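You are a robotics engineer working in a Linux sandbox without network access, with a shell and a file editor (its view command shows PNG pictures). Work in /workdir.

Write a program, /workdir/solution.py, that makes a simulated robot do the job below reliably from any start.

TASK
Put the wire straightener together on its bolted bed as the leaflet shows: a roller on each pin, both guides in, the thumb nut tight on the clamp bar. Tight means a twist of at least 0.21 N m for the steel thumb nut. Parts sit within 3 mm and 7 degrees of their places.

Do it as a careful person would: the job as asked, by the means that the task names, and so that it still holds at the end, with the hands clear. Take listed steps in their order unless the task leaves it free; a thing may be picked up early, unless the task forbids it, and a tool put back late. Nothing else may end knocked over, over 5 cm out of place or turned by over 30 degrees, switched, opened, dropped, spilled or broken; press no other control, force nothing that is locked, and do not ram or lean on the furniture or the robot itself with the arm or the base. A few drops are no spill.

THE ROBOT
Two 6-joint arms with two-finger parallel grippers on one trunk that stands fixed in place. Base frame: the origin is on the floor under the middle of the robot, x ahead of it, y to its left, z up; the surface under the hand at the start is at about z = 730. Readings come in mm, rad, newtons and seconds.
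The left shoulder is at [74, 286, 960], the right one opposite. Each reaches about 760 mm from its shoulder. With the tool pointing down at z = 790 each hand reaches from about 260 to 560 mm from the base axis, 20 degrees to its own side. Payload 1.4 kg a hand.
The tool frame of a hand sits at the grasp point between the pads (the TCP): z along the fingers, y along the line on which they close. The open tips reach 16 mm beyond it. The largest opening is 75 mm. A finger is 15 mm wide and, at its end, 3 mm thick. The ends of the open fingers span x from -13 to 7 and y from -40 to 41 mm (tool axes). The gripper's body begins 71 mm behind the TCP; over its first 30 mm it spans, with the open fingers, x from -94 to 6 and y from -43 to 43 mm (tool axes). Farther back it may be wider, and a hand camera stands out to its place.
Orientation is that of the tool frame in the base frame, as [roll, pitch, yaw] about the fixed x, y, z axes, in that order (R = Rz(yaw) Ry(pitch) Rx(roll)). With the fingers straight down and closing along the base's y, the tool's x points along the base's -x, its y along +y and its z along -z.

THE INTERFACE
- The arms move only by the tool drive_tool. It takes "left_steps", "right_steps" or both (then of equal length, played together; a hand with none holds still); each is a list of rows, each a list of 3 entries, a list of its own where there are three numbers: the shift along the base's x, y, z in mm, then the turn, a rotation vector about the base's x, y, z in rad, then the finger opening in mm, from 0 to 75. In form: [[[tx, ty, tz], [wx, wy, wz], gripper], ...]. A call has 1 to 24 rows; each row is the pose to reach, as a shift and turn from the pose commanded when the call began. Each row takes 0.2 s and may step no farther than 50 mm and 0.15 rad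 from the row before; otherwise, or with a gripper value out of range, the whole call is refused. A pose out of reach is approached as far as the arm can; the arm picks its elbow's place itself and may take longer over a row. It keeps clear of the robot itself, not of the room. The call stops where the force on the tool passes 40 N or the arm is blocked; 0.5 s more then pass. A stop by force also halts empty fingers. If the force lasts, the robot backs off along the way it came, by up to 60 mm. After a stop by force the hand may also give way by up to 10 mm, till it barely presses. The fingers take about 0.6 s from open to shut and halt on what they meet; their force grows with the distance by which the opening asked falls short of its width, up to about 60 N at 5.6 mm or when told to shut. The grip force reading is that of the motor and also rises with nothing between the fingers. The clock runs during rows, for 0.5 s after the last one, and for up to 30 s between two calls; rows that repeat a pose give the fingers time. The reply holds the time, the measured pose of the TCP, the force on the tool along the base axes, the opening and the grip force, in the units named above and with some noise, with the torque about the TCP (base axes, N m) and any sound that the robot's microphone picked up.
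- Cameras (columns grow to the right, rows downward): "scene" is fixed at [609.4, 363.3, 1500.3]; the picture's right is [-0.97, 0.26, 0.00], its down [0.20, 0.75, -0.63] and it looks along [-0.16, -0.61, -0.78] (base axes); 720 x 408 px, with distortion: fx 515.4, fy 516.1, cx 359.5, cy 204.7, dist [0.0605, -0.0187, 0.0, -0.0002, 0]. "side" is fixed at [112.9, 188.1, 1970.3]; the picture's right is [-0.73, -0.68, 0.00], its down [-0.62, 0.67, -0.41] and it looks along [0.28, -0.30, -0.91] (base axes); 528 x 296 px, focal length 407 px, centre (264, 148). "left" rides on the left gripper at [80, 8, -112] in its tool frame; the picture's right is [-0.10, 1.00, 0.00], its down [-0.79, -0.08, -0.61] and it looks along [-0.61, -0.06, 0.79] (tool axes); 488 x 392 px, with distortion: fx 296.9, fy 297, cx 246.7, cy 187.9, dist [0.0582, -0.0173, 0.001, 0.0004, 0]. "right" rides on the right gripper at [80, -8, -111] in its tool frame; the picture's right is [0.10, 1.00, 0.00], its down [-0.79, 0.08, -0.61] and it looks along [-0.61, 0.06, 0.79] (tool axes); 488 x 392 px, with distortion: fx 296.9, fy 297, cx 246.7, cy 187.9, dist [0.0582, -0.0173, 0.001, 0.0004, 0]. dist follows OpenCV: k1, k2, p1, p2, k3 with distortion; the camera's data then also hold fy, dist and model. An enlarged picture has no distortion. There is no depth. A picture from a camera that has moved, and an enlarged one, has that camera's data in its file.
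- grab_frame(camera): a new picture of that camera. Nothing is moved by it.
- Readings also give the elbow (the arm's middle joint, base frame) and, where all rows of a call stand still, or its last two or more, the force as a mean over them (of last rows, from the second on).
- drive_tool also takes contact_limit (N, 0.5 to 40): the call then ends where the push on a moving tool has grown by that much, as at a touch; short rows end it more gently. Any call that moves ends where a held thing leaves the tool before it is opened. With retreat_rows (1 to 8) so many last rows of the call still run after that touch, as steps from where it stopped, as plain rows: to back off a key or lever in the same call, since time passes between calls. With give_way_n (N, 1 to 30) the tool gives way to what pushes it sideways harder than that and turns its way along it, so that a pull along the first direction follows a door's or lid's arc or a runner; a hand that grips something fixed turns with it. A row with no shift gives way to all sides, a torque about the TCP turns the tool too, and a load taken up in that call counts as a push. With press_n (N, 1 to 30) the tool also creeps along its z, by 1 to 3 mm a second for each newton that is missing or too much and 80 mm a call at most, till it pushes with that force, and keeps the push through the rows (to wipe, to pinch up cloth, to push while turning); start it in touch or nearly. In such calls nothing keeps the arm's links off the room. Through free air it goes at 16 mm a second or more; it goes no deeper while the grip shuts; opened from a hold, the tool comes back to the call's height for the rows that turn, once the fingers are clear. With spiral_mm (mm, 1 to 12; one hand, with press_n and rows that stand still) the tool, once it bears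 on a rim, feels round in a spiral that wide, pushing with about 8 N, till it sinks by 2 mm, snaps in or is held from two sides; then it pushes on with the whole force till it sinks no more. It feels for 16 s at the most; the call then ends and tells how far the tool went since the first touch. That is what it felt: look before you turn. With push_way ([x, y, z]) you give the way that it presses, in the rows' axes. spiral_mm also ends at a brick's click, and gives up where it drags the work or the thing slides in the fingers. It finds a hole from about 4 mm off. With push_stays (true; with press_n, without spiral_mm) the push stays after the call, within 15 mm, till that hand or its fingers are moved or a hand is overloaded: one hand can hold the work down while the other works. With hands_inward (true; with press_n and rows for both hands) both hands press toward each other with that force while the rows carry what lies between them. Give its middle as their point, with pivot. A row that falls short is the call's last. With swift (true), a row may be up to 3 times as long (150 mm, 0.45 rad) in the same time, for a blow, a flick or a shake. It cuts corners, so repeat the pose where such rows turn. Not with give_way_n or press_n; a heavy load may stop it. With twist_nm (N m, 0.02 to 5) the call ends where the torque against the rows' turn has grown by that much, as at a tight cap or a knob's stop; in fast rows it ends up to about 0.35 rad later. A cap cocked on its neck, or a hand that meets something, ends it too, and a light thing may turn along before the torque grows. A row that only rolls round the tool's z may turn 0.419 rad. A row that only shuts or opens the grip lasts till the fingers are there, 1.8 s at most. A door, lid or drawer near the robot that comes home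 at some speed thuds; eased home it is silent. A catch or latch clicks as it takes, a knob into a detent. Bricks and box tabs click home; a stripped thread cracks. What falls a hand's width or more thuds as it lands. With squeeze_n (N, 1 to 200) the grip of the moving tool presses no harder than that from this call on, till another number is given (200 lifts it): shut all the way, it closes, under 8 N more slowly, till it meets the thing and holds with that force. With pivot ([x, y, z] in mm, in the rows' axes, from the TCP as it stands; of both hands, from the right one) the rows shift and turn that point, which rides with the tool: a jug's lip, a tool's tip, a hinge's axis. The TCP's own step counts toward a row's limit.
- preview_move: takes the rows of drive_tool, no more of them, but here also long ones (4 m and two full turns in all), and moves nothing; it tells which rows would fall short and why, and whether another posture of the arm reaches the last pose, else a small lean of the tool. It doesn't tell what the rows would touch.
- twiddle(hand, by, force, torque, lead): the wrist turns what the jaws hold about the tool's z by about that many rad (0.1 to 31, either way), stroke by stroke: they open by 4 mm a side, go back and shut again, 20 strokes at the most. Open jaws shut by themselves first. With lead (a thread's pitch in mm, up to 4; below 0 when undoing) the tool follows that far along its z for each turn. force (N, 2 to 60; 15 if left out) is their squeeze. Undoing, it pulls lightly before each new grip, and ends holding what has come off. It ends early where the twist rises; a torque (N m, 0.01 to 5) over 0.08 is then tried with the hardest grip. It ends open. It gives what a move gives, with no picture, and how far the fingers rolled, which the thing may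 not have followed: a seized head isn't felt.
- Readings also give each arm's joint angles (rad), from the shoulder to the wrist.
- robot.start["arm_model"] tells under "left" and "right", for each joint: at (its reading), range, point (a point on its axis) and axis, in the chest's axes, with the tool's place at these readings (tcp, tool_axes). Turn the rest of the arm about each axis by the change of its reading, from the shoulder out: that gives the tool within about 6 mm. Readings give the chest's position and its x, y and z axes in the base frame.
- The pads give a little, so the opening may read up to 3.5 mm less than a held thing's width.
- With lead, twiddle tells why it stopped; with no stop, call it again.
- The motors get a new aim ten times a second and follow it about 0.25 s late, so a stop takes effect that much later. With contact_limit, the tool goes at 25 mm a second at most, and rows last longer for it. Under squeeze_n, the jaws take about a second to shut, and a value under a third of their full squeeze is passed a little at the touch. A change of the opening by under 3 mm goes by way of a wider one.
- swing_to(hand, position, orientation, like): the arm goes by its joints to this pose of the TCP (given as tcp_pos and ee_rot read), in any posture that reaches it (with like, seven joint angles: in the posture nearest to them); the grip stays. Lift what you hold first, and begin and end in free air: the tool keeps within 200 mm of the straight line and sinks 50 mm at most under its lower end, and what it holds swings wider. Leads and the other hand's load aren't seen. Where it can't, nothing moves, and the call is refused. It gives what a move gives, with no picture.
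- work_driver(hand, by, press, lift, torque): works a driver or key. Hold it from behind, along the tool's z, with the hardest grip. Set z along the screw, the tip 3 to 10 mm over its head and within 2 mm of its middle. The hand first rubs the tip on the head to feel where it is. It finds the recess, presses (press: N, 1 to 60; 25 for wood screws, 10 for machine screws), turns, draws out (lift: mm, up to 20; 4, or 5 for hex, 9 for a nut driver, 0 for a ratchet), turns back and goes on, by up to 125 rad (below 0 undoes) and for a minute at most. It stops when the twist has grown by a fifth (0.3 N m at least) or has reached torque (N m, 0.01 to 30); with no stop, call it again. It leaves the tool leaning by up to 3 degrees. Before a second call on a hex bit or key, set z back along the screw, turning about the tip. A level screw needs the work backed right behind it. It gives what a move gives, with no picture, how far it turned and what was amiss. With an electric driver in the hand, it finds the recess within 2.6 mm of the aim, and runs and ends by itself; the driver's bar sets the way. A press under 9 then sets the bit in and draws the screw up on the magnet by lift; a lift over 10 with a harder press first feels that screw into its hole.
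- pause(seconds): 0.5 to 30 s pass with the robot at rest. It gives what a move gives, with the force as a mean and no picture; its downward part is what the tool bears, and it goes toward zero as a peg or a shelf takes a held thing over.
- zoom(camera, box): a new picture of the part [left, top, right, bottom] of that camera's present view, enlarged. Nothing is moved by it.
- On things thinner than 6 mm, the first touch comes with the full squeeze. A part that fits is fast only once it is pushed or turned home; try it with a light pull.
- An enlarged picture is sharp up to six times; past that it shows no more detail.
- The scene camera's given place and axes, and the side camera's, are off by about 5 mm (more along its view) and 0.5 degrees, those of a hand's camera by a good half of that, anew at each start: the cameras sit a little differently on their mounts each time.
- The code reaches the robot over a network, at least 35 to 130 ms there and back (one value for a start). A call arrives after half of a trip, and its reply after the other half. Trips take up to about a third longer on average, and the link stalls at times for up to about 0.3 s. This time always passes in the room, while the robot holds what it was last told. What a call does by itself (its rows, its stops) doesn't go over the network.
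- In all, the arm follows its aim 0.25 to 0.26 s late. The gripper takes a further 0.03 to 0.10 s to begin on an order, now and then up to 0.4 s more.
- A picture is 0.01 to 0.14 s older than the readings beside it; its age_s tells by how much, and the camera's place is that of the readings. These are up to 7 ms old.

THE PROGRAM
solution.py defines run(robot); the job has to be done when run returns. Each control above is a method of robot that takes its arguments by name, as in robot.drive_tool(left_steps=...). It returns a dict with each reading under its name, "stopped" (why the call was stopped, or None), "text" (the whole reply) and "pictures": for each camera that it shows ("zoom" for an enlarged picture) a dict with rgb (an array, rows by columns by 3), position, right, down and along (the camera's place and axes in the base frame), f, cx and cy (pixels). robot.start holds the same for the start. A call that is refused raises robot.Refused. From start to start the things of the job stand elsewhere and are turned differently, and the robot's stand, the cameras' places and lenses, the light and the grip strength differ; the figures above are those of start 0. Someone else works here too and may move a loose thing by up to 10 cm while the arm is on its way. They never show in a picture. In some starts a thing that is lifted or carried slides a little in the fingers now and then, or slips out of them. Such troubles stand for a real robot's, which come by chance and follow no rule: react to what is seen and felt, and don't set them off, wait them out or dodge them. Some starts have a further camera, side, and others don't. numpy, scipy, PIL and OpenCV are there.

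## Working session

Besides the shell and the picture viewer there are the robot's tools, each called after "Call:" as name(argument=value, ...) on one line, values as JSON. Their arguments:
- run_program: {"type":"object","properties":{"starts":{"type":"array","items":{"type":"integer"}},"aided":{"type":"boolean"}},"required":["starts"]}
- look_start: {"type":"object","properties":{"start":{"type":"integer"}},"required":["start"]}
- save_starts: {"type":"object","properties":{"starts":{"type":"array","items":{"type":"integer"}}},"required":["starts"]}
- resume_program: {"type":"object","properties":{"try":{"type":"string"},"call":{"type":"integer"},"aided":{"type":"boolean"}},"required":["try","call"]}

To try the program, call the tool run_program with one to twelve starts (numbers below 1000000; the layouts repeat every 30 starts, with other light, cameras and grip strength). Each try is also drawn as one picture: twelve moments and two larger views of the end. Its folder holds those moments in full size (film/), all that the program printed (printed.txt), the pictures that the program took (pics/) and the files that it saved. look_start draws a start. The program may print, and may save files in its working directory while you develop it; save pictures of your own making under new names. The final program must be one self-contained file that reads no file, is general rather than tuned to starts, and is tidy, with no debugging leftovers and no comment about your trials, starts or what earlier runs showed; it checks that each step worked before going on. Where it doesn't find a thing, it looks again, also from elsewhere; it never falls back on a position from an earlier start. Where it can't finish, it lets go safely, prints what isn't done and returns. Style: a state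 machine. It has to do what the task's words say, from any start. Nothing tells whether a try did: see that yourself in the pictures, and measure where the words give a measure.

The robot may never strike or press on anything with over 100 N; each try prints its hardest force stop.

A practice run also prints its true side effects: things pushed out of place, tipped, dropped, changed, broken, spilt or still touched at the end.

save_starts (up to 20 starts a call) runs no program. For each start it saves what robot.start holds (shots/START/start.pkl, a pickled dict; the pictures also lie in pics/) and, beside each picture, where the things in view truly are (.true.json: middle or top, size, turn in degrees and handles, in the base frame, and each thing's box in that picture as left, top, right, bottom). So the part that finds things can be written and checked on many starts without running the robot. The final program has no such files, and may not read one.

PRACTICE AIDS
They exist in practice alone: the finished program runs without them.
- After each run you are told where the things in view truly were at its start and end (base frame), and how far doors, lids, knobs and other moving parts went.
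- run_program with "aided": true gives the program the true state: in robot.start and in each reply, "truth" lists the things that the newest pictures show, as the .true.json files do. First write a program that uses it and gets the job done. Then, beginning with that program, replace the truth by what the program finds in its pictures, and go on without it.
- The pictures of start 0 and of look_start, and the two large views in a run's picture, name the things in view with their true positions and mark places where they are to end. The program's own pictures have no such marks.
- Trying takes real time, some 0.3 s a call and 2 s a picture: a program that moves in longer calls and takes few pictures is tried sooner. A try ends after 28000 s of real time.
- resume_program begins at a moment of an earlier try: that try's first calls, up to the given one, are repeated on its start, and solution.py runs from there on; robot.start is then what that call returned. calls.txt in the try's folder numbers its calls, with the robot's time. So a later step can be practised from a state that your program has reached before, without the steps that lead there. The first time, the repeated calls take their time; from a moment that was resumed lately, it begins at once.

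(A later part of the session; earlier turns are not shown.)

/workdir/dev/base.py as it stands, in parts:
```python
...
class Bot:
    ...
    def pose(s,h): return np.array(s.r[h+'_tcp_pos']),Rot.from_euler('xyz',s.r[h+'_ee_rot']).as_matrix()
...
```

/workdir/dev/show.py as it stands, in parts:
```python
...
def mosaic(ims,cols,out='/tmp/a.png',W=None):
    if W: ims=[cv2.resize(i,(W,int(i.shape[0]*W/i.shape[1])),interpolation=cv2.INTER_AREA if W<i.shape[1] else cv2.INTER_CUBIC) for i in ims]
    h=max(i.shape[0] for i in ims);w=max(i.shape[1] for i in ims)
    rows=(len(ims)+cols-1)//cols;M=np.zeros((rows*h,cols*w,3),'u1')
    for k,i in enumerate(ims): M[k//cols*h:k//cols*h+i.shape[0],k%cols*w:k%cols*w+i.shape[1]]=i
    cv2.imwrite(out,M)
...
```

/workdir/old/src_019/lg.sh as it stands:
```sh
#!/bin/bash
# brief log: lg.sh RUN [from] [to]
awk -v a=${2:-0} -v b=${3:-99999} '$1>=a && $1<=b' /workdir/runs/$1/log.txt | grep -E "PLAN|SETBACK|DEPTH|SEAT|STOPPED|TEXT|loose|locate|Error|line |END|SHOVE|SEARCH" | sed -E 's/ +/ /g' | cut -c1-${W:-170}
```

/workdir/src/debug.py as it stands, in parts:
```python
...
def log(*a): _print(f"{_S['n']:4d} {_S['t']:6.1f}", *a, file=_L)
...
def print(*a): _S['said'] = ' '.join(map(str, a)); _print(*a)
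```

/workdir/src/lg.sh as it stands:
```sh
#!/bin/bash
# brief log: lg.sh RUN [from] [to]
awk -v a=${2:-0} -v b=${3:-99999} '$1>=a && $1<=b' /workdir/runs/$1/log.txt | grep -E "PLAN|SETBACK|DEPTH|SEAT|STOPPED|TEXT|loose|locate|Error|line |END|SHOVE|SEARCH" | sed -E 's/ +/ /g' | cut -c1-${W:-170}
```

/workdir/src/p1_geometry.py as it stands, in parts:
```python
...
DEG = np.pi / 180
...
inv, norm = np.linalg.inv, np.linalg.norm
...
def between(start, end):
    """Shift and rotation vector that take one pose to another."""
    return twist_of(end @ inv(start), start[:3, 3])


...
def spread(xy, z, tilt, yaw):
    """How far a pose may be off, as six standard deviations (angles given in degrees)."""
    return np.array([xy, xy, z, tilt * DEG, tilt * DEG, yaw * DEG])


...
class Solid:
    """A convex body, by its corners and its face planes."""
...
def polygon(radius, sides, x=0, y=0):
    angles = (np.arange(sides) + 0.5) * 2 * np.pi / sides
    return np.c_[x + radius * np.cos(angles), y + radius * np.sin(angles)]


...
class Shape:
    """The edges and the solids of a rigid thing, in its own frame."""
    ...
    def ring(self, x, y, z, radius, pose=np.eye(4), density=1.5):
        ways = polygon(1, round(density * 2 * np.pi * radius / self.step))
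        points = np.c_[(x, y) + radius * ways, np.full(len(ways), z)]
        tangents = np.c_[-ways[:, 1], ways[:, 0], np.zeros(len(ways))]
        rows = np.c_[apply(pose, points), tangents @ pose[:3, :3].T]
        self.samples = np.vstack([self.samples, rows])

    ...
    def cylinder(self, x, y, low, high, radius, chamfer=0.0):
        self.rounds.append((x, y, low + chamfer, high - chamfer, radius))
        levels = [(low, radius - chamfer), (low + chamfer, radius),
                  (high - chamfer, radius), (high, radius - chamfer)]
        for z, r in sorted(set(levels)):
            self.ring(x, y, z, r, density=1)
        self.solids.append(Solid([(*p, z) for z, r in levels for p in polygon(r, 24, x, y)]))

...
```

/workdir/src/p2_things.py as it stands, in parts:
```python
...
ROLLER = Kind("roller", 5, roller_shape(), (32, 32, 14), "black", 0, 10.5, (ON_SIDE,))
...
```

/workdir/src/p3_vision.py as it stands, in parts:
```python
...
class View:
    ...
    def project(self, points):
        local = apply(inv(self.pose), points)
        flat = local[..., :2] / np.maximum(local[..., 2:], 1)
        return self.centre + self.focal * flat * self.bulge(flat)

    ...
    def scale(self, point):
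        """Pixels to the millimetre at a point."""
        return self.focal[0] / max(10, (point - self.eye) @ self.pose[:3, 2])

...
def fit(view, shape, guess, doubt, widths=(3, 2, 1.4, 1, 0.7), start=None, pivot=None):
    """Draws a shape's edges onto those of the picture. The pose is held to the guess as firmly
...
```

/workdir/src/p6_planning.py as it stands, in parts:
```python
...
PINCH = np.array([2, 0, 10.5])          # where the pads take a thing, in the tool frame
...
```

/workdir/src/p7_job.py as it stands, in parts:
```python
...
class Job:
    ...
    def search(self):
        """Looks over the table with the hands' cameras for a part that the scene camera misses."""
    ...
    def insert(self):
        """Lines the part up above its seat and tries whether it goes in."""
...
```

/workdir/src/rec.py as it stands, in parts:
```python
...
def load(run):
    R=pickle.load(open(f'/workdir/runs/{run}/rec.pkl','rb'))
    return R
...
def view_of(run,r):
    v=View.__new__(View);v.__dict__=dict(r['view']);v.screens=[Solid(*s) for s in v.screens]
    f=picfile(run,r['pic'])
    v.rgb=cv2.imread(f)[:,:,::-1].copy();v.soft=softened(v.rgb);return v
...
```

View /tmp/a.png

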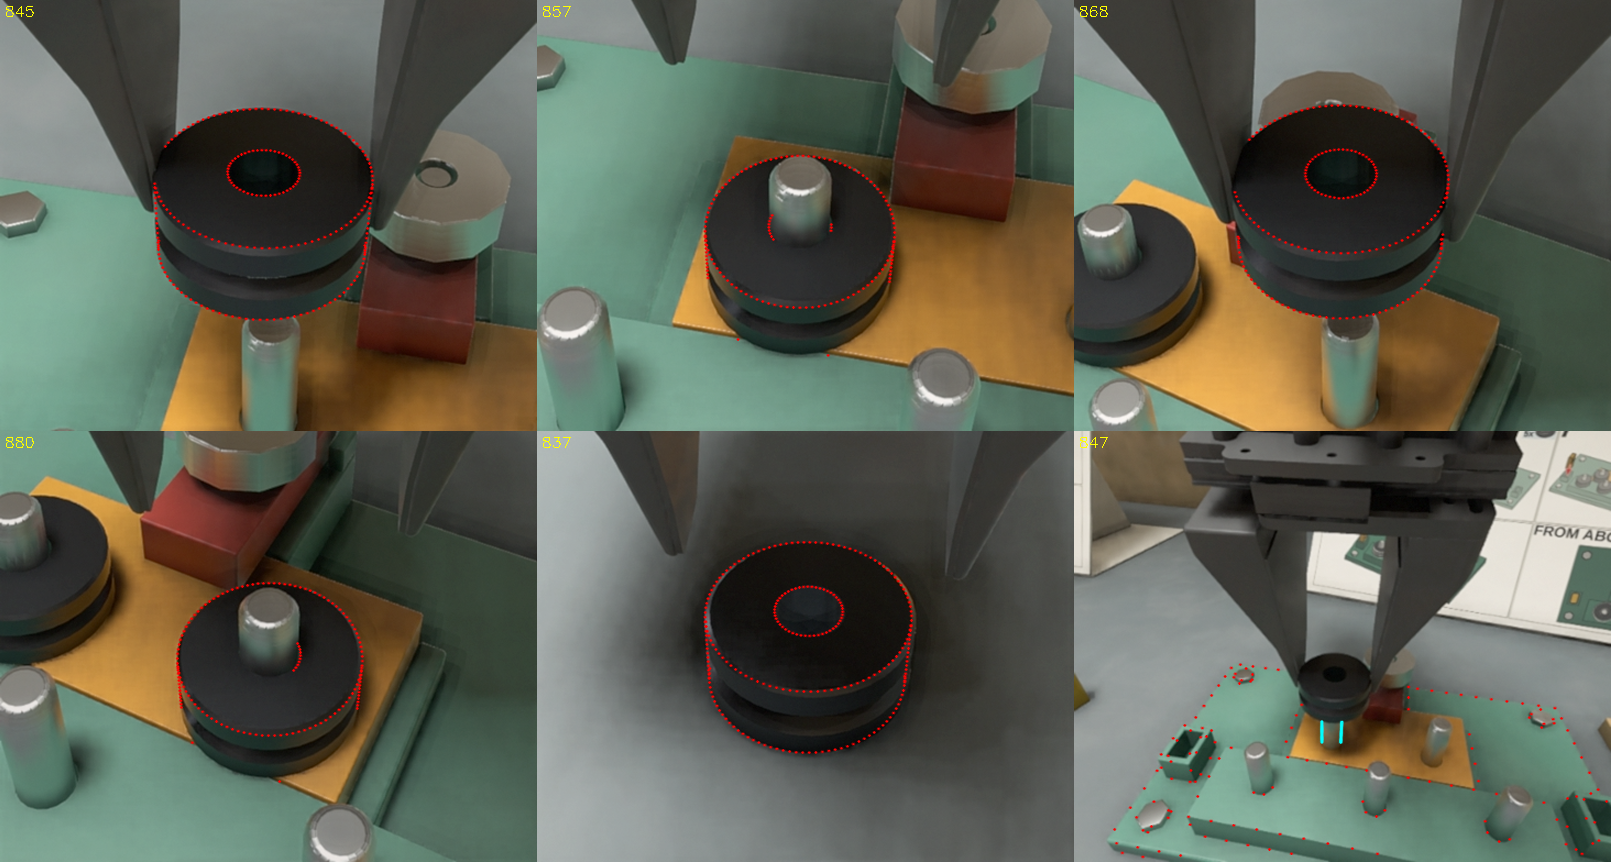

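```bash
cd /workdir; cat > dev/roller.py <<'E'
import sys;sys.path.insert(0,'/workdir/src')
from rec import *
def shape(r,h,bore,lip=None):
    s=Shape(1)
    s.cylinder(0,0,-h,h,r)
    for z in (-h,h): s.ring(0,0,z,bore)
    return s
data=[]
for st in (0,2,4,5,12):
    run=f'020_start{st}';R=load(run)
    for r in R:
        if r['shape']=='ROLLER' and not r.get('hold') and abs(r['guess'][2,3]-33)<.01 and r['support']>.6 and abs(r['pose'][2,3]-33)<3:
            data.append((st,r,view_of(run,r)))
print(len(data))
for rad,h in ((16,7),(15.8,7),(15.7,7),(15.7,6.85),(15.6,6.85),(15.5,6.85)):
    S=shape(rad,h,5.3);out=[]
    for st,r,v in data:
        f=fit(v,S,r['guess'],spread(5,5,0.1,2),(5,3,2,1.4,1,.7,.7),start=r['pose'])
        d=f.pose[:3,3]-r['guess'][:3,3];ray=r['guess'][:3,3]-v.eye;L=norm(ray);ray/=L
        side=np.cross(ray,Z);side/=norm(side);up=np.cross(side,ray)
        out.append((st,d@ray,d@up,d@side,f.support,L))
    out=np.array(out);print(rad,h,'mean',out[:,1:].mean(0),'sd',out[:,1:].std(0),[ (st,round(out[out[:,0]==st,1].mean(),2)) for st in set(out[:,0])])
E
python3 dev/roller.py
```

```text
28
16 7 mean [  2.02  -0.32  -0.08   0.7  198.25] sd [ 1.86  0.53  0.62  0.04 29.99] [(np.float64(0.0), np.float64(2.51)), (np.float64(2.0), np.float64(0.61)), (np.float64(4.0), np.float64(2.84)), (np.float64(5.0), np.float64(1.96)), (np.float64(12.0), np.float64(1.88))]
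15.8 7 mean [ -0.04  -0.34  -0.08   0.64 198.25] sd [ 1.67  0.49  0.61  0.04 29.99] [(np.float64(0.0), np.float64(0.38)), (np.float64(2.0), np.float64(-1.16)), (np.float64(4.0), np.float64(0.57)), (np.float64(5.0), np.float64(-0.55)), (np.float64(12.0), np.float64(-0.02))]
15.7 7 mean [ -0.18  -0.27  -0.09   0.62 198.25] sd [ 2.55  0.48  0.6   0.04 29.99] [(np.float64(0.0), np.float64(-0.36)), (np.float64(2.0), np.float64(-2.13)), (np.float64(4.0), np.float64(0.75)), (np.float64(5.0), np.float64(1.34)), (np.float64(12.0), np.float64(-0.41))]
15.7 6.85 mean [ -0.36  -0.17  -0.09   0.63 198.25] sd [ 2.61  0.48  0.6   0.04 29.99] [(np.float64(0.0), np.float64(-0.49)), (np.float64(2.0), np.float64(-2.42)), (np.float64(4.0), np.float64(0.64)), (np.float64(5.0), np.float64(1.3)), (np.float64(12.0), np.float64(-0.65))]
15.6 6.85 mean [ -0.63  -0.01  -0.11   0.62 198.25] sd [ 2.44  0.53  0.64  0.05 29.99] [(np.float64(0.0), np.float64(-1.46)), (np.float64(2.0), np.float64(-3.38)), (np.float64(4.0), np.float64(-0.77)), (np.float64(5.0), np.float64(-0.1)), (np.float64(12.0), np.float64(0.85))]
15.5 6.85 mean [ -1.62   0.04  -0.12   0.61 198.25] sd [ 1.96  0.53  0.63  0.04 29.99] [(np.float64(0.0), np.float64(-2.55)), (np.float64(2.0), np.float64(-4.19)), (np.float64(4.0), np.float64(-1.66)), (np.float64(5.0), np.float64(-0.28)), (np.float64(12.0), np.float64(-0.47))]
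```

```bash
cd /workdir; cat > /tmp/v.py <<'E'
import sys;sys.path.insert(0,'/workdir/src')
from rec import *
ims=[]
for run,p in (('020_start4',845),('020_start4',837),('020_start4',880),('020_start12',836)):
    r=[r for r in load(run) if r['pic']==p][-1];v=view_of(run,r)
    c=v.project(r['pose'][:3,3]);h=int(22*v.scale(r['pose'][:3,3]));u,w=c.astype(int)
    im=(255*np.clip(v.rgb/140.,0,1)**.55).astype('u1')[max(0,w-h):w+h,max(0,u-h):u+h,::-1]
    ims.append(cv2.resize(im,(640,640),interpolation=cv2.INTER_CUBIC)[::-1,::-1].copy())
mosaic(ims,2)
E
python3 /tmp/v.py; for s in 0 1 2 4 5 7 12; do grep -h DEPTH runs/020_start$s/log.txt; done | grep -v roller | awk '{k=$4; for(i=1;i<=NF;i++) if($i=="seen") d=$(i+1); if(d<2.6) {n[k]++; s[k]+=d; q[k]+=d*d}} END{for(k in n) print k,n[k],s[k]/n[k],sqrt(q[k]/n[k]-(s[k]/n[k])^2)}'
```

```text
guide 1 0.1 0
block 6 0.0833333 0.106719
pin 18 -0.488889 1.46814
bar 2 0 0.1
```

View /tmp/a.png

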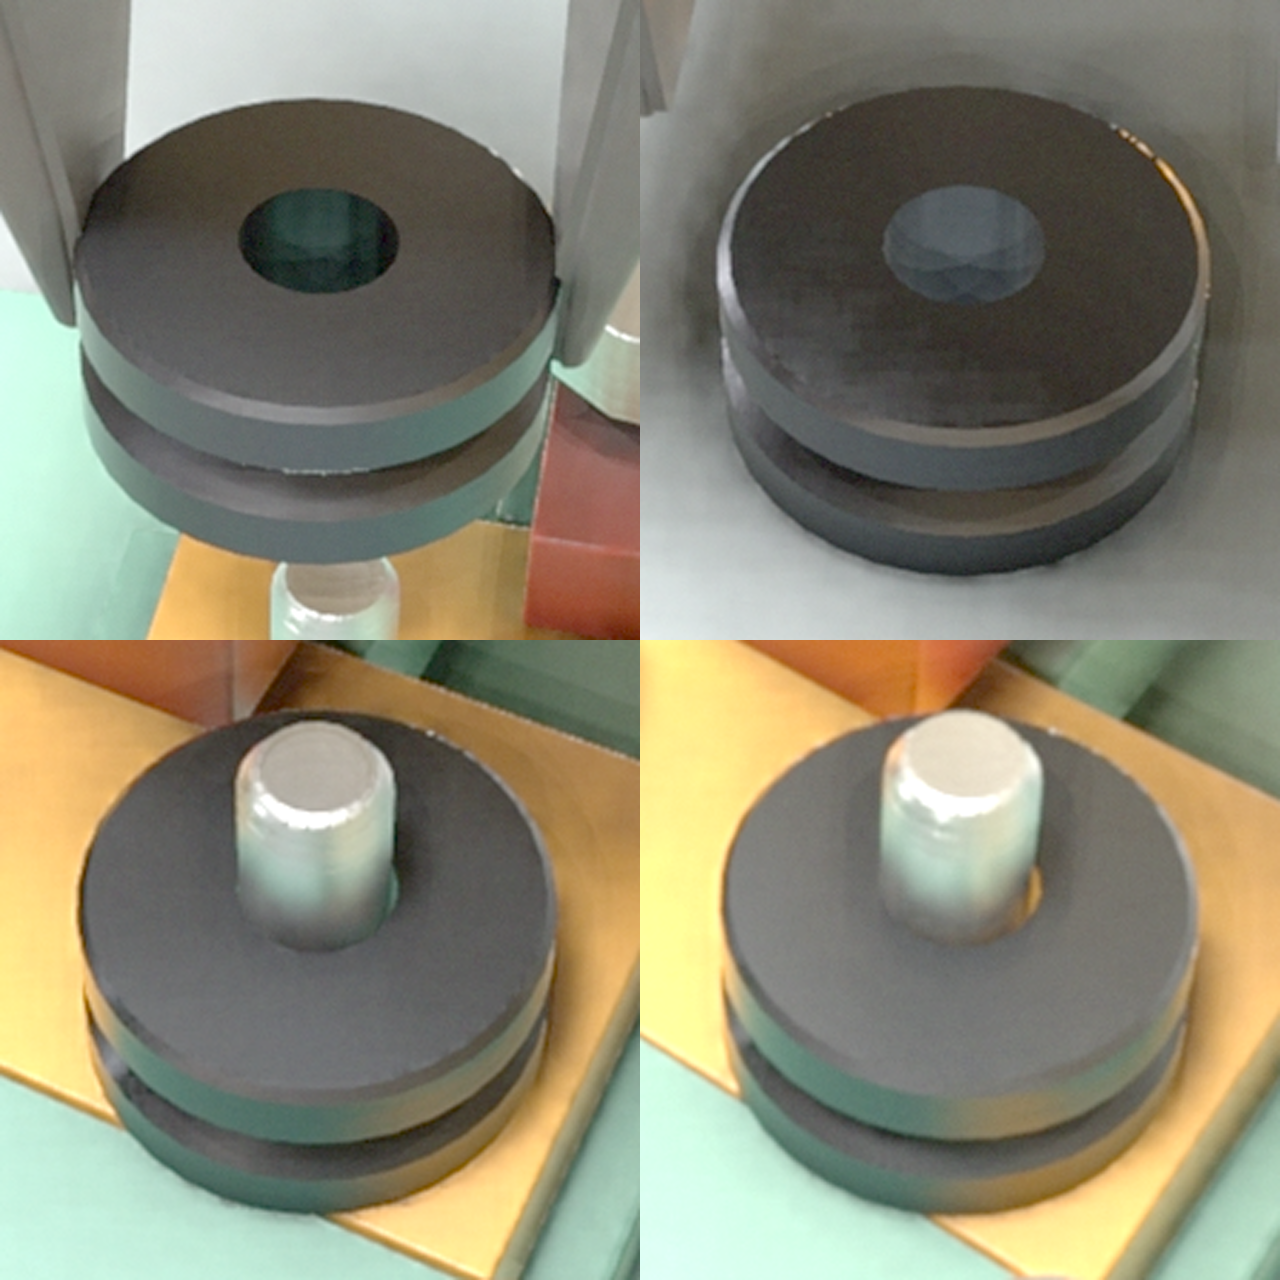

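```bash
cd /workdir; cat > dev/roller.py <<'E'
import sys,re;sys.path.insert(0,'/workdir/src')
from rec import *
def shape(r=16,c=.7,g=2.6,bore=5.3,top=True):
    s=Shape(1)
    for lo,hi in ((-7+c,-g),(g,7-c)): s.cylinder(0,0,lo,hi,r)
    s.solids=[Solid([(*p,z) for z,q in ((-7,r-c),(-7+c,r),(7-c,r),(7,r-c)) for p in polygon(q,24)])]
    for z in (-7,7):
        s.ring(0,0,z,bore)
        if top: s.ring(0,0,z,r-c,density=1)
    return s
held=[];seat=[]
for st in (0,2,4,5,12):
    run=f'020_start{st}';R=load(run);L=open(f'/workdir/runs/{run}/log.txt').read().split('\n')
    info={}
    for i,l in enumerate(L):
        m=re.search(r'HOLD roller pic (\d+)',l)
        if m:
            for l2 in L[i+1:i+14]:
                if 'HOLD' in l2: break
                d=re.search(r'DEPTH roller.*seen (\S+) \[(.*?)\] kin.*truth \[(.*?)\]',l2)
                if d and abs(float(d[3].split()[2])-59)<.1: info[int(m[1])]=float(d[1])
    k=0
    for r in R:
        if r['shape']=='ROLLER' and r.get('hold') and r['pic'] in info:
            k+=1
            if k%9==1: held.append((st,r,view_of(run,r),info[r['pic']]))
        if r['shape']=='ROLLER' and not r.get('hold') and abs(r['guess'][2,3]-33)<.01 and r['support']>.6 and abs(r['pose'][2,3]-33)<3 and len(seat)<60:
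            seat.append((st,r,view_of(run,r)))
seat=seat[::2]
print(len(held),len(seat))
def test(S,name):
    out=[]
    for st,r,v,seen in held:
        P=r['pose']
        for _ in range(3):
            f=fit(v,S,P,np.r_[2,.5,2,np.array([1,4,3])*DEG],(4,3,2,1.4,1,.7),pivot=PINCH);P=f.pose
        up=r['pose'][:3,2]*np.sign(-r['pose'][2,2])
        d=P[:3,3]-r['pose'][:3,3]
        out.append((st,seen-d@up,d[0],d[1],d[2],between(r['pose'],P)[4]/DEG,f.support))
    out=np.array(out);print(name,'held depth,dx,dy,dz,ry,sup',out[:,1:].mean(0),'sd',out[:,1:].std(0),[float(round(out[out[:,0]==st,1].mean(),1)) for st in sorted(set(out[:,0]))])
    out=[]
    for st,r,v in seat:
        P=r['pose']
        for _ in range(2):
            f=fit(v,S,r['guess'],spread(5,5,0.1,2),(4,3,2,1.4,1,.7),start=P);P=f.pose
        d=f.pose[:3,3]-r['guess'][:3,3];ray=r['guess'][:3,3]-v.eye;ray/=norm(ray)
        side=np.cross(ray,Z);side/=norm(side);up=np.cross(side,ray)
        out.append((d@ray,d@up,d@side,f.support))
    out=np.array(out);print('    seat ray,up,side,sup',out.mean(0),'sd',out.std(0))
if __name__=='__main__':
    test(ROLLER.shape,'old')
    for c in (.5,.8):
        for g in (2.2,2.6,3.0): test(shape(c=c,g=g),f'c {c} g {g}')
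E
time python3 dev/roller.py
```

```text
52 14
old held depth,dx,dy,dz,ry,sup [ 1.96 -0.   -0.    0.   -0.    0.74] sd [0.24 0.01 0.   0.02 0.01 0.02] [1.9, 2.0, 2.2, 1.8, 2.2]
    seat ray,up,side,sup [ 2.07 -0.25 -0.14  0.71] sd [1.13 0.39 0.72 0.04]
c 0.5 g 2.2 held depth,dx,dy,dz,ry,sup [ 0.83  1.14 -0.1  -1.7  -1.4   0.73] sd [0.28 0.2  0.06 0.28 0.29 0.02] [1.0, 0.8, 0.8, 0.6, 1.2]
    seat ray,up,side,sup [ 1.79  0.16 -0.15  0.7 ] sd [1.   0.4  0.72 0.02]
c 0.5 g 2.6 held depth,dx,dy,dz,ry,sup [ 0.92  0.98 -0.1  -1.53 -1.07  0.65] sd [0.18 0.07 0.06 0.1  0.13 0.02] [0.8, 0.9, 0.9, 0.9, 1.1]
    seat ray,up,side,sup [ 2.05  0.17 -0.16  0.64] sd [1.13 0.39 0.72 0.04]
c 0.5 g 3.0 held depth,dx,dy,dz,ry,sup [ 0.92  1.   -0.1  -1.54 -1.16  0.59] sd [0.19 0.1  0.06 0.13 0.13 0.01] [0.9, 0.9, 0.9, 0.8, 1.1]
    seat ray,up,side,sup [ 2.24  0.2  -0.14  0.57] sd [1.43 0.4  0.72 0.04]
c 0.8 g 2.2 held depth,dx,dy,dz,ry,sup [ 0.12  1.75 -0.17 -2.73 -1.26  0.75] sd [0.24 0.22 0.08 0.27 0.3  0.02] [0.2, 0.2, 0.1, -0.1, 0.4]
    seat ray,up,side,sup [ 0.56  0.25 -0.15  0.72] sd [0.88 0.4  0.71 0.02]
c 0.8 g 2.6 held depth,dx,dy,dz,ry,sup [ 0.13  1.73 -0.17 -2.72 -1.2   0.63] sd [0.28 0.27 0.08 0.35 0.37 0.04] [0.2, 0.2, 0.1, -0.1, 0.4]
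    seat ray,up,side,sup [ 0.69  0.26 -0.15  0.66] sd [0.98 0.4  0.71 0.04]
c 0.8 g 3.0 held depth,dx,dy,dz,ry,sup [ 0.06  1.81 -0.17 -2.83 -1.14  0.6 ] sd [0.28 0.27 0.08 0.36 0.36 0.03] [0.2, 0.1, 0.0, -0.2, 0.4]
    seat ray,up,side,sup [ 0.76  0.27 -0.14  0.6 ] sd [1.24 0.41 0.71 0.03]
real	0m34.415s
user	0m41.902s
sys	0m0.883s
```

```bash
cd /workdir; cat > /tmp/r2.py <<'E'
import sys;sys.path.insert(0,'/workdir/dev')
from roller import *
for c,g,b in ((.8,1.8,5.3),(.8,2.0,5.3),(.8,2.1,5.2),(.8,2.1,5.4),(.8,2.1,5.5),(.9,2.1,5.3)): test(shape(c=c,g=g,bore=b),f'c {c} g {g} b {b}')
test(shape(c=.8,g=2.1,top=False),'no top ring')
E
python3 /tmp/r2.py
```

```text
52 14
c 0.8 g 1.8 b 5.3 held depth,dx,dy,dz,ry,sup [ 0.05  1.81 -0.18 -2.84 -1.02  0.69] sd [0.26 0.24 0.08 0.31 0.37 0.03] [0.1, 0.1, 0.0, -0.2, 0.3]
    seat ray,up,side,sup [ 0.55  0.26 -0.15  0.67] sd [0.87 0.39 0.71 0.03]
c 0.8 g 2.0 b 5.3 held depth,dx,dy,dz,ry,sup [ 0.06  1.81 -0.17 -2.84 -1.12  0.74] sd [0.25 0.24 0.08 0.3  0.32 0.02] [0.1, 0.1, 0.0, -0.2, 0.3]
    seat ray,up,side,sup [ 0.52  0.25 -0.15  0.7 ] sd [0.86 0.4  0.71 0.03]
c 0.8 g 2.1 b 5.2 held depth,dx,dy,dz,ry,sup [ 0.07  1.8  -0.17 -2.82 -1.22  0.76] sd [0.24 0.23 0.08 0.28 0.31 0.02] [0.1, 0.1, 0.0, -0.1, 0.3]
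    seat ray,up,side,sup [ 0.55  0.25 -0.15  0.71] sd [0.85 0.4  0.71 0.03]
c 0.8 g 2.1 b 5.4 held depth,dx,dy,dz,ry,sup [ 0.1   1.78 -0.17 -2.77 -1.17  0.73] sd [0.25 0.23 0.08 0.3  0.31 0.03] [0.2, 0.2, 0.1, -0.1, 0.4]
    seat ray,up,side,sup [ 0.52  0.25 -0.15  0.71] sd [0.88 0.4  0.71 0.03]
c 0.8 g 2.1 b 5.5 held depth,dx,dy,dz,ry,sup [ 0.11  1.78 -0.17 -2.76 -1.18  0.7 ] sd [0.26 0.24 0.08 0.31 0.3  0.03] [0.2, 0.2, 0.1, -0.1, 0.4]
    seat ray,up,side,sup [ 0.52  0.25 -0.15  0.7 ] sd [0.88 0.4  0.71 0.03]
c 0.9 g 2.1 b 5.3 held depth,dx,dy,dz,ry,sup [-0.11  1.95 -0.19 -3.08 -1.24  0.7 ] sd [0.25 0.26 0.09 0.32 0.33 0.03] [-0.1, -0.0, -0.1, -0.3, 0.1]
    seat ray,up,side,sup [ 0.09  0.27 -0.15  0.68] sd [0.84 0.4  0.71 0.03]
no top ring held depth,dx,dy,dz,ry,sup [ 0.13  1.76 -0.16 -2.74 -1.01  0.77] sd [0.25 0.28 0.09 0.32 0.49 0.02] [0.2, 0.2, 0.1, -0.1, 0.4]
    seat ray,up,side,sup [ 0.98  0.24 -0.15  0.74] sd [1.   0.4  0.71 0.03]
```

```bash
cd /workdir; W=200 src/lg.sh 020_start1 | head -40; tail -30 runs/020_start1/log.txt | cut -c1-220; cat runs/020_start1/printed.txt
```

```text
 33 49.2 loose rac -74,-164 0.74; blo 5,207 0.77; ree -130,314 0.74; ree -30,314 0.67; pin 2,-169 0.70; pin -36,-166 0.70; pin -74,-164 0.69; pin -112,-161 0.70; pin -150,-158 0.70; bar 102,-0 0.82; r
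 33 49.2 PLAN slide block left cost 2.8 width 44 pick (3.0 208.1 27.8 yaw 155 lean 20.0) place (2.8 1.7 45.9 yaw 90 lean 20.0) seat
 35 67.1 locate slide block pic 36 score 0.73 [0.1 0.7 -1.1 | 0.1 0.1 0.1] (4.7 208.1 6.8 yaw -25 lean 0.1)
 37 69.2 locate slide block pic 38 score 0.72 [-0.3 0.4 -0.0 | 0.0 0.1 0.2] (4.4 208.5 6.8 yaw -24 lean 0.2)
 50 86.5 DEPTH block try 0 aim [0. 0.] seen -0.1 [-1.3 1.3] kin 1.7 truth [-0.7 1.7 34. ] yaw -90 tilt 0
 58 94.8 DEPTH block try 1 aim [ 0.9 -0.7] seen 4.2 [0.4 0.2] kin 6.0 truth [ 0.3 0.7 30. ] yaw -90 tilt 1
 64 102.5 SEAT block pic 65 sup 0.64 shown 0.75 [0.2 -10.7 6.8 | -5.2 -0.1 0.5] ev 38 False truth [ 0.2 -12.3 23. ] yaw -90 tilt 6
 67 105.2 SEAT block pic 68 sup 0.44 shown 0.81 [0.1 -3.3 4.0 | -3.1 -0.9 1.3] ev 23 False truth [ 0.2 -12.3 23. ] yaw -90 tilt 6
 70 109.3 SEAT block pic 71 sup 0.41 shown 0.79 [-1.2 -1.0 4.7 | -5.5 0.2 0.6] ev 24 False truth [ 0.2 -12.3 23. ] yaw -90 tilt 6
 70 109.3 PLAN slide block left cost 4.4 width 44 pick (3.1 -16.1 48.8 yaw 90 lean 25.0) place (2.9 -7.5 49.4 yaw 90 lean 19.8) seat
 72 114.3 locate slide block pic 73 score 0.73 [-0.3 -1.0 -3.2 | -0.2 0.7 -0.6] (2.8 -11.8 21.5 yaw -90 lean 5.4)
 74 116.1 locate slide block pic 75 score 0.71 [-0.9 -1.2 0.4 | -0.1 -0.1 0.1] (1.9 -13.0 21.9 yaw -90 lean 5.5)
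 79 122.8 STOPPED stopped in row 4 (left hand): the held thing left the tool; the commanded pose is now the measured one
 79 122.8 SETBACK Setback in GRASP: stopped in row 4 (left hand): the held thing left the tool; the commanded pose is now the measured one truth [ -0.8 -12.3 23. ] yaw -90 tilt 6
 92 133.8 loose rac -74,-164 0.74; blo 1,-17 0.76; ree -130,314 0.73; ree -30,314 0.66; pin 2,-169 0.70; pin -36,-167 0.69; pin -74,-164 0.69; pin -112,-161 0.70; pin -150,-158 0.70; bar 102,-0 0.82; 
 92 133.8 SETBACK Setback in CHOOSE: no slide block can be brought to its place truth [ -0.8 -12.3 23. ] yaw -90 tilt 6
 100 133.8 loose rac -74,-164 0.74; blo 1,-17 0.76; ree -130,314 0.73; ree -30,314 0.67; pin 2,-169 0.70; pin -36,-167 0.69; pin -74,-164 0.68; pin -112,-161 0.70; pin -150,-158 0.70; bar 102,-0 0.82;
 100 133.8 SETBACK Setback in CHOOSE: no slide block can be brought to its place truth [ -0.8 -12.3 23. ] yaw -90 tilt 6
 108 133.8 loose rac -74,-164 0.74; blo 1,-17 0.76; ree -130,314 0.73; ree -30,314 0.67; pin 2,-169 0.70; pin -36,-167 0.69; pin -74,-164 0.68; pin -112,-161 0.70; pin -150,-158 0.71; bar 102,-0 0.82;
 108 133.8 SETBACK Setback in CHOOSE: no slide block can be brought to its place truth [ -0.8 -12.3 23. ] yaw -90 tilt 6
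 116 133.8 loose rac -74,-164 0.74; blo 1,-17 0.76; ree -130,314 0.73; ree -30,314 0.66; pin 2,-169 0.70; pin -36,-167 0.69; pin -74,-164 0.69; pin -112,-161 0.70; pin -150,-158 0.70; bar 102,-0 0.82;
 116 133.8 SETBACK Setback in CHOOSE: no slide block can be brought to its place truth [ -0.8 -12.3 23. ] yaw -90 tilt 6
 116 133.8 END cpu 73
  78  121.6   fingers 0 -> 43.9 56.9 N, hand moved [-0.3 -0.2 0.0 | -0.1 0.0 0.1]
  79  122.8   STOPPED stopped in row 4 (left hand): the held thing left the tool; the commanded pose is now the measured one
  79  122.8   SETBACK Setback in GRASP: stopped in row 4 (left hand): the held thing left the tool; the commanded pose is now the measured one truth [ -0.8 -12.3  23. ] yaw -90 tilt 6
  79  122.8 RECOVER cpu 19
  80  124.2   fingers 6.1 -> 6.0 0.1 N, hand moved [1.3 -1.2 -0.2 | -0.3 -0.3 -0.2]
  81  125.1   glide l (5.5 -20.2 67.0 yaw 90 lean 25.3) miss [2.9 -1.9 -3.1 | -0.3 -0.5 0.1] F [-1.2 -1.1 -1.6] gap 6.0
  82  126.5   glide l (5.5 -20.2 87.4 yaw 90 lean 25.3) miss [-0.2 0.0 0.2 | -0.0 0.1 0.0] F [-1.7  1.4 -0.8] gap 6.0
  82  126.5 SURVEY cpu 19
  84  133.8   travel l (-246.0 460.0 290.0 yaw -140 lean 0.0) miss [-0.6 -4.4 -0.8 | -0.0 0.5 -0.6] F [0.9 0.6 1.1] gap 74.9
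  92  133.8   loose rac -74,-164 0.74; blo 1,-17 0.76; ree -130,314 0.73; ree -30,314 0.66; pin 2,-169 0.70; pin -36,-167 0.69; pin -74,-164 0.69; pin -112,-161 0.70; pin -150,-158 0.70; bar 102,-0 0.82; rol -246,-40 0.8
  92  133.8 CHOOSE cpu 32
  92  133.8   SETBACK Setback in CHOOSE: no slide block can be brought to its place truth [ -0.8 -12.3  23. ] yaw -90 tilt 6
  92  133.8 RECOVER cpu 32
  92  133.8 SURVEY cpu 32
 100  133.8   loose rac -74,-164 0.74; blo 1,-17 0.76; ree -130,314 0.73; ree -30,314 0.67; pin 2,-169 0.70; pin -36,-167 0.69; pin -74,-164 0.68; pin -112,-161 0.70; pin -150,-158 0.70; bar 102,-0 0.82; rol -246,-40 0.8
 100  133.8 CHOOSE cpu 45
 100  133.8   SETBACK Setback in CHOOSE: no slide block can be brought to its place truth [ -0.8 -12.3  23. ] yaw -90 tilt 6
 100  133.8 RECOVER cpu 46
 100  133.8 SURVEY cpu 46
 108  133.8   loose rac -74,-164 0.74; blo 1,-17 0.76; ree -130,314 0.73; ree -30,314 0.67; pin 2,-169 0.70; pin -36,-167 0.69; pin -74,-164 0.68; pin -112,-161 0.70; pin -150,-158 0.71; bar 102,-0 0.82; rol -246,-40 0.8
 108  133.8 CHOOSE cpu 58
 108  133.8   SETBACK Setback in CHOOSE: no slide block can be brought to its place truth [ -0.8 -12.3  23. ] yaw -90 tilt 6
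 108  133.8 RECOVER cpu 58
 108  133.8 SURVEY cpu 58
 116  133.8   loose rac -74,-164 0.74; blo 1,-17 0.76; ree -130,314 0.73; ree -30,314 0.66; pin 2,-169 0.70; pin -36,-167 0.69; pin -74,-164 0.69; pin -112,-161 0.70; pin -150,-158 0.70; bar 102,-0 0.82; rol -246,-40 0.8
 116  133.8 CHOOSE cpu 72
 116  133.8   SETBACK Setback in CHOOSE: no slide block can be brought to its place truth [ -0.8 -12.3  23. ] yaw -90 tilt 6
 116  133.8 RECOVER cpu 73
 116  133.8 FINISH cpu 73
 116  133.8 END cpu 73
Setback in GRASP: stopped in row 4 (left hand): the held thing left the tool; the commanded pose is now the measured one
Setback in CHOOSE: no slide block can be brought to its place
Setback in CHOOSE: no slide block can be brought to its place
Setback in CHOOSE: no slide block can be brought to its place
Setback in CHOOSE: no slide block can be brought to its place
Not done: a slide block is not in its place.
Not done: a clamp bar is not in its place.
Not done: a thumb nut is not in its place.
Not done: a pin is not in its place.
Not done: a pin is not in its place.
Not done: a pin is not in its place.
Not done: a pin is not in its place.
Not done: a pin is not in its place.
Not done: a roller is not in its place.
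Not done: a roller is not in its place.
Not done: a roller is not in its place.
Not done: a roller is not in its place.
Not done: a roller is not in its place.
Not done: a guide is not in its place.
Not done: a guide is not in its place.
Not done: the thumb nut is not tight.
```

```bash
cd /workdir; awk '$1>=33 && $1<=79' runs/020_start1/log.txt | cut -c1-200; for s in 0 1 2 4 5 7 9 12; do echo $s; grep -E "SEAT block|SHOVE|DEPTH block" runs/020_start$s/log.txt | cut -c1-160 | head -8; done
```

```text
  33   49.2   loose rac -74,-164 0.74; blo 5,207 0.77; ree -130,314 0.74; ree -30,314 0.67; pin 2,-169 0.70; pin -36,-166 0.70; pin -74,-164 0.69; pin -112,-161 0.70; pin -150,-158 0.70; bar 102,-0 0.
  33   49.2 CHOOSE cpu 17
  33   49.2   PLAN slide block left cost 2.8 width 44 pick (3.0 208.1 27.8 yaw 155 lean 20.0) place (2.8 1.7 45.9 yaw 90 lean 20.0) seat
  33   49.2 APPROACH cpu 17
  34   67.1   travel l (-16.7 217.2 87.4 yaw 155 lean 20.0) miss [-1.9 0.8 -1.1 | -0.0 0.6 0.3] F [-3.5  0.9 -0.8] gap 52.1
  35   67.1   locate slide block pic 36 score 0.73 [0.1 0.7 -1.1 | 0.1 0.1 0.1] (4.7 208.1 6.8 yaw -25 lean 0.1)
  35   67.1    truth [  3.2 208.7   8. ] yaw -25 tilt 0
  35   67.1 GRASP cpu 17
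  36   69.2   glide l (3.1 208.8 38.3 yaw 155 lean 19.9) miss [2.1 -1.7 0.9 | -0.2 -0.5 -0.3] F [-0.8  0.3  2.3] gap 52.1
  37   69.2   locate slide block pic 38 score 0.72 [-0.3 0.4 -0.0 | 0.0 0.1 0.2] (4.4 208.5 6.8 yaw -24 lean 0.2)
  38   70.5   glide l (2.9 209.1 34.3 yaw 155 lean 19.7) miss [-1.3 0.0 0.5 | -0.1 0.0 -0.2] F [0.5 0.6 1.1] gap 52.1
  39   71.9   glide l (2.9 209.1 26.7 yaw 155 lean 19.7) miss [0.7 0.0 0.7 | -0.0 -0.2 -0.0] F [-2.3  0.3  0.7] gap 52.1
  40   73.6   fingers 0 -> 44.3 57.0 N, hand moved [0.1 -0.0 -0.1 | 0.0 0.0 0.0]
  41   75.3   glide l (2.9 209.2 99.1 yaw 156 lean 19.8) miss [-3.4 2.0 -4.9 | 0.5 0.6 0.2] F [ 0.  -0.8 -6.5] gap 44.3
  41   75.3 CARRY cpu 17
  42   79.3   travel l (2.7 1.1 98.6 yaw 90 lean 20.2) miss [-0.2 1.3 0.4 | 0.4 0.2 0.1] F [-4.7  4.2 -4.4] gap 44.3
  43   79.3   camera pic 44 wide False sup 0.65 shown 0.28 [1.1 1.1 -1.0 | 0.3 0.1 0.1] sd [0.6 0.6 0.6 | 0.2 0.2 0.1]
  43   79.3 INSERT cpu 17
  44   79.3   HOLD block pic 45 sups 0.70/58 0.70/58 0.70/56 0.70/57 change [-0.4 0.1 0.3 | 0.3 0.4 0.1] now (2.3 2.1 77.3 yaw -90 lean 1.4) truth [-0.7  2.7 77. ] yaw -90 tilt 1
  45   81.4   glide l (2.5 1.8 67.7 yaw 90 lean 20.6) miss [-0.2 1.2 0.3 | 0.4 0.2 0.1] F [-0.4 -0.5 -2.5] gap 44.3
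  46   81.4   camera pic 47 wide False sup 0.70 shown 0.32 [-0.8 -0.8 0.3 | -0.1 0.0 -0.1] sd [0.4 0.3 0.4 | 0.2 0.1 0.1]
  47   83.1   glide l (2.5 1.8 62.7 yaw 90 lean 20.6) miss [-0.6 0.7 -1.2 | 0.0 0.0 0.0] F [-3.   2.4 -4.1] gap 44.3
  48   84.5   glide l (2.5 1.8 57.7 yaw 90 lean 20.6) miss [0.8 -0.2 0.5 | 0.0 -0.0 0.0] F [-5.   3.6 -3.8] gap 44.3
  50   86.5   camera pic 51 wide False sup 0.70 shown 0.39 [1.3 0.7 1.8 | -0.2 -0.1 0.2] sd [0.4 0.2 0.3 | 0.1 0.1 0.1]
  50   86.5   DEPTH block try 0 aim [0. 0.] seen -0.1 [-1.3  1.3] kin 1.7 truth [-0.7  1.7 34. ] yaw -90 tilt 0
  51   88.4   glide l (2.5 1.8 68.7 yaw 90 lean 20.6) miss [-0.8 -0.8 -3.2 | -0.1 0.4 -0.1] F [-0.2  0.4 -5.1] gap 44.3
  51   88.4 INSERT cpu 18
  52   88.4   HOLD block pic 53 sups 0.70/57 0.70/57 0.52/37 0.70/59 change [0.1 0.0 -0.0 | 0.3 0.5 -0.0] now (1.3 0.2 44.9 yaw -90 lean 0.9) truth [-1.7  1.7 43. ] yaw -90 tilt 0
  53   89.7   glide l (2.4 1.9 67.7 yaw 90 lean 21.1) miss [-1.6 0.7 -2.6 | 0.0 0.2 -0.1] F [ 1.  -1.1 -5.1] gap 44.3
  54   89.7   camera pic 55 wide False sup 0.71 shown 0.35 [-0.3 0.7 -1.7 | 0.1 0.2 0.0] sd [0.4 0.2 0.3 | 0.1 0.1 0.1]
  55   91.3   glide l (3.3 1.2 62.7 yaw 90 lean 21.1) miss [-1.0 0.3 2.0 | -0.1 0.0 -0.1] F [-5.   4.3 -4.4] gap 44.3
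  56   92.8   glide l (3.3 1.2 57.7 yaw 90 lean 21.1) miss [0.6 -0.4 1.4 | -0.0 -0.1 0.0] F [-3.4  2.8 -3.8] gap 44.3
  58   94.8   camera pic 59 wide False sup 0.70 shown 0.40 [0.7 -0.3 1.8 | -0.1 -0.1 0.1] sd [0.4 0.2 0.3 | 0.1 0.1 0.1]
  58   94.8   DEPTH block try 1 aim [ 0.9 -0.7] seen 4.2 [0.4 0.2] kin 6.0 truth [ 0.3  0.7 30. ] yaw -90 tilt 1
  58   94.8 LOWER_BLOCK cpu 18
  59   98.0 RELEASE cpu 18
  60  100.0   fingers 50.00737591438474 -> 50.1 0.1 N, hand moved [-0.1 -0.1 0.1 | -0.1 -0.0 -0.0]
  61  100.9   glide l (2.2 -14.3 58.6 yaw 90 lean 14.7) miss [5.6 -4.7 4.1 | -0.9 -1.1 -0.0] F [ 0.1  0.2 -1.1] gap 50.1
  62  102.5   glide l (2.2 -14.3 87.8 yaw 90 lean 14.7) miss [0.5 -0.8 -0.2 | -0.3 -0.3 -0.1] F [ 1.5 -2.8 -0.9] gap 50.1
  62  102.5 CHECK cpu 18
  63  102.5   camera pic 64 wide False sup 0.69 shown 0.43 [0.7 -0.5 0.5 | -0.1 -0.0 0.0] sd [0.6 0.4 0.4 | 0.2 0.2 0.1]
  64  102.5   SEAT block pic 65 sup 0.64 shown 0.75 [0.2 -10.7 6.8 | -5.2 -0.1 0.5] ev 38 False truth [  0.2 -12.3  23. ] yaw -90 tilt 6
  65  105.2   travel l (-19.3 54.6 117.4 yaw 112 lean 25.0) miss [-1.5 1.2 -1.3 | -0.0 -0.0 0.1] F [ 2.8 -1.7 -1.3] gap 74.9
  66  105.2   camera pic 67 wide False sup 0.73 shown 0.63 [-0.8 -0.1 0.0 | -0.1 -0.1 -0.0] sd [0.7 0.5 0.7 | 0.2 0.2 0.1]
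  67  105.2   SEAT block pic 68 sup 0.44 shown 0.81 [0.1 -3.3 4.0 | -3.1 -0.9 1.3] ev 23 False truth [  0.2 -12.3  23. ] yaw -90 tilt 6
  68  109.3   travel l (-55.5 8.1 117.4 yaw 172 lean 25.0) miss [-1.0 -0.3 2.2 | -0.3 0.1 -0.2] F [-0.5  1.3  0.9] gap 74.9
  69  109.3   camera pic 70 wide False sup 0.71 shown 0.81 [-0.8 0.2 0.8 | -0.0 0.0 -0.1] sd [0.5 0.9 0.6 | 0.2 0.2 0.1]
  70  109.3   SEAT block pic 71 sup 0.41 shown 0.79 [-1.2 -1.0 4.7 | -5.5 0.2 0.6] ev 24 False truth [  0.2 -12.3  23. ] yaw -90 tilt 6
  70  109.3 CHOOSE cpu 19
  70  109.3   PLAN slide block left cost 4.4 width 44 pick (3.1 -16.1 48.8 yaw 90 lean 25.0) place (2.9 -7.5 49.4 yaw 90 lean 19.8) seat
  70  109.3 APPROACH cpu 19
  71  114.3   travel l (3.0 1.9 87.4 yaw 90 lean 25.0) miss [2.2 -0.1 0.6 | 0.1 -0.0 0.4] F [-2.5  0.7  0.5] gap 52.1
  72  114.3   locate slide block pic 73 score 0.73 [-0.3 -1.0 -3.2 | -0.2 0.7 -0.6] (2.8 -11.8 21.5 yaw -90 lean 5.4)
  72  114.3    truth [  0.2 -12.3  23. ] yaw -90 tilt 6
  72  114.3 GRASP cpu 19
  73  116.1   glide l (3.0 -17.1 57.4 yaw 90 lean 25.2) miss [-0.7 -0.6 0.2 | 0.0 -0.5 -0.4] F [-1.3  1.5  1.2] gap 52.1
  74  116.1   locate slide block pic 75 score 0.71 [-0.9 -1.2 0.4 | -0.1 -0.1 0.1] (1.9 -13.0 21.9 yaw -90 lean 5.5)
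  75  117.4   glide l (2.0 -18.3 53.7 yaw 90 lean 25.0) miss [0.0 -0.2 1.0 | -0.1 -0.1 0.0] F [-0.3  0.9  1.5] gap 52.1
  76  118.8   glide l (2.1 -18.3 45.9 yaw 90 lean 25.0) miss [-1.9 1.4 -2.1 | 0.2 0.3 -0.0] F [-2.5  1.6  0.7] gap 52.1
  77  119.9   glide l (2.1 -18.3 45.9 yaw 90 lean 25.0) miss [1.4 -1.3 1.3 | -0.2 -0.1 -0.1] F [-4.6  2.9  0.9] gap 52.1
  78  121.6   fingers 0 -> 43.9 56.9 N, hand moved [-0.3 -0.2 0.0 | -0.1 0.0 0.1]
  79  122.8   STOPPED stopped in row 4 (left hand): the held thing left the tool; the commanded pose is now the measured one
  79  122.8   SETBACK Setback in GRASP: stopped in row 4 (left hand): the held thing left the tool; the commanded pose is now the measured one truth [ -0.8 -12.3  23. ] yaw -90 tilt 6
  79  122.8 RECOVER cpu 19
0
  49   85.7   DEPTH block try 0 aim [0. 0.] seen 8.8 [-0.5 -0.4] kin 8.8 truth [ 2.6 -4.1 25. ] yaw -90 tilt 0
  55   92.8   SEAT block pic 56 sup 0.67 shown 0.81 [0.4 2.1 1.1 | 0.4 0.3 -0.1] ev 40 True truth [ 3.6 -4.1 18. ] yaw -90 tilt 0
1
  50   86.5   DEPTH block try 0 aim [0. 0.] seen -0.1 [-1.3  1.3] kin 1.7 truth [-0.7  1.7 34. ] yaw -90 tilt 0
  58   94.8   DEPTH block try 1 aim [ 0.9 -0.7] seen 4.2 [0.4 0.2] kin 6.0 truth [ 0.3  0.7 30. ] yaw -90 tilt 1
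  64  102.5   SEAT block pic 65 sup 0.64 shown 0.75 [0.2 -10.7 6.8 | -5.2 -0.1 0.5] ev 38 False truth [  0.2 -12.3  23. ] yaw -90 tilt 6
  67  105.2   SEAT block pic 68 sup 0.44 shown 0.81 [0.1 -3.3 4.0 | -3.1 -0.9 1.3] ev 23 False truth [  0.2 -12.3  23. ] yaw -90 tilt 6
  70  109.3   SEAT block pic 71 sup 0.41 shown 0.79 [-1.2 -1.0 4.7 | -5.5 0.2 0.6] ev 24 False truth [  0.2 -12.3  23. ] yaw -90 tilt 6
2
  75  128.5   DEPTH block try 0 aim [0. 0.] seen 5.1 [0.3 0.4] kin 5.3 truth [ 3.4  7.  29. ] yaw -90 tilt 1
  81  136.5   SEAT block pic 82 sup 0.68 shown 0.71 [-0.4 -1.4 0.6 | 0.0 0.3 -0.1] ev 36 True truth [ 3.4  6.  18. ] yaw -90 tilt 0
4
  50   88.0   DEPTH block try 0 aim [0. 0.] seen 0.2 [-1.5  0.4] kin 1.4 truth [-5.1 -5.1 34. ] yaw -90 tilt 0
  58   97.2   DEPTH block try 1 aim [ 0.8 -0.2] seen 0.1 [ 2.7 -2.2] kin 2.8 truth [-1.1 -8.1 34. ] yaw -90 tilt 1
  66  106.3   DEPTH block try 2 aim [-0.2  0.8] seen 0.1 [-1.1  1. ] kin 1.9 truth [-4.1 -5.1 34. ] yaw -90 tilt 0
  74  115.4   DEPTH block try 3 aim [0.6 0.3] seen 0.2 [3.4 0.1] kin 0.9 truth [-0.1 -6.1 34. ] yaw -90 tilt 0
  82  123.6   DEPTH block try 4 aim [-0.4  0.3] seen 2.6 [-0.3  0.5] kin 3.9 truth [-4.1 -5.1 32. ] yaw -90 tilt 0
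  88  131.3   SEAT block pic 89 sup 0.35 shown 0.81 [0.8 1.3 5.2 | -1.4 -1.2 2.1] ev 7 False truth [-4.   4.9 23. ] yaw -90 tilt 6
  91  134.6   SEAT block pic 92 sup 0.42 shown 0.81 [-1.4 -1.3 5.6 | 5.1 0.9 -0.1] ev 14 False truth [-4.   4.9 23. ] yaw -90 tilt 6
  94  138.9   SEAT block pic 95 sup 0.42 shown 0.74 [0.6 2.3 2.7 | 6.3 -0.9 0.6] ev 25 False truth [-4.   4.9 23. ] yaw -90 tilt 6
5
  66  112.3   DEPTH block try 0 aim [0. 0.] seen 5.8 [-0.   1.1] kin 5.6 truth [10.9 -0.9 28. ] yaw -90 tilt 0
  72  119.3   SEAT block pic 73 sup 0.67 shown 0.70 [0.3 -2.1 -0.0 | 0.0 0.5 0.3] ev 25 True truth [10.9 -2.9 18. ] yaw -90 tilt 0
7
9
12
  49   87.2   DEPTH block try 0 aim [0. 0.] seen 0.0 [ 2.9 -2.1] kin 1.1 truth [-6.2 -7.4 34. ] yaw -90 tilt 0
  57   95.6   DEPTH block try 1 aim [-1.  1.] seen 5.5 [0.4 1.2] kin 7.3 truth [-9.2 -4.4 28. ] yaw -90 tilt 0
  63  102.3   SEAT block pic 64 sup 0.68 shown 0.71 [0.3 2.0 1.2 | 0.4 0.5 -0.0] ev 30 True truth [-9.2 -5.4 18. ] yaw -90 tilt 0
```

```bash
cd /workdir; python3 src/rec.py 020_start1 59,65,68,73,75,62 1.1 3 2>&1 | tail -1 || true; grep -n "" runs/020_start1/calls.txt | sed -n 56,64p | cut -c1-900
```

```text
IndexError: list index out of range
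56:56 92.8 s drive_tool
57:57 94.8 s drive_tool
58:58 94.9 s grab_frame
59:59 98.0 s drive_tool
60:60 100.0 s drive_tool
61:61 100.9 s drive_tool
62:62 102.5 s drive_tool
63:63 102.6 s grab_frame
64:64 102.7 s zoom
```

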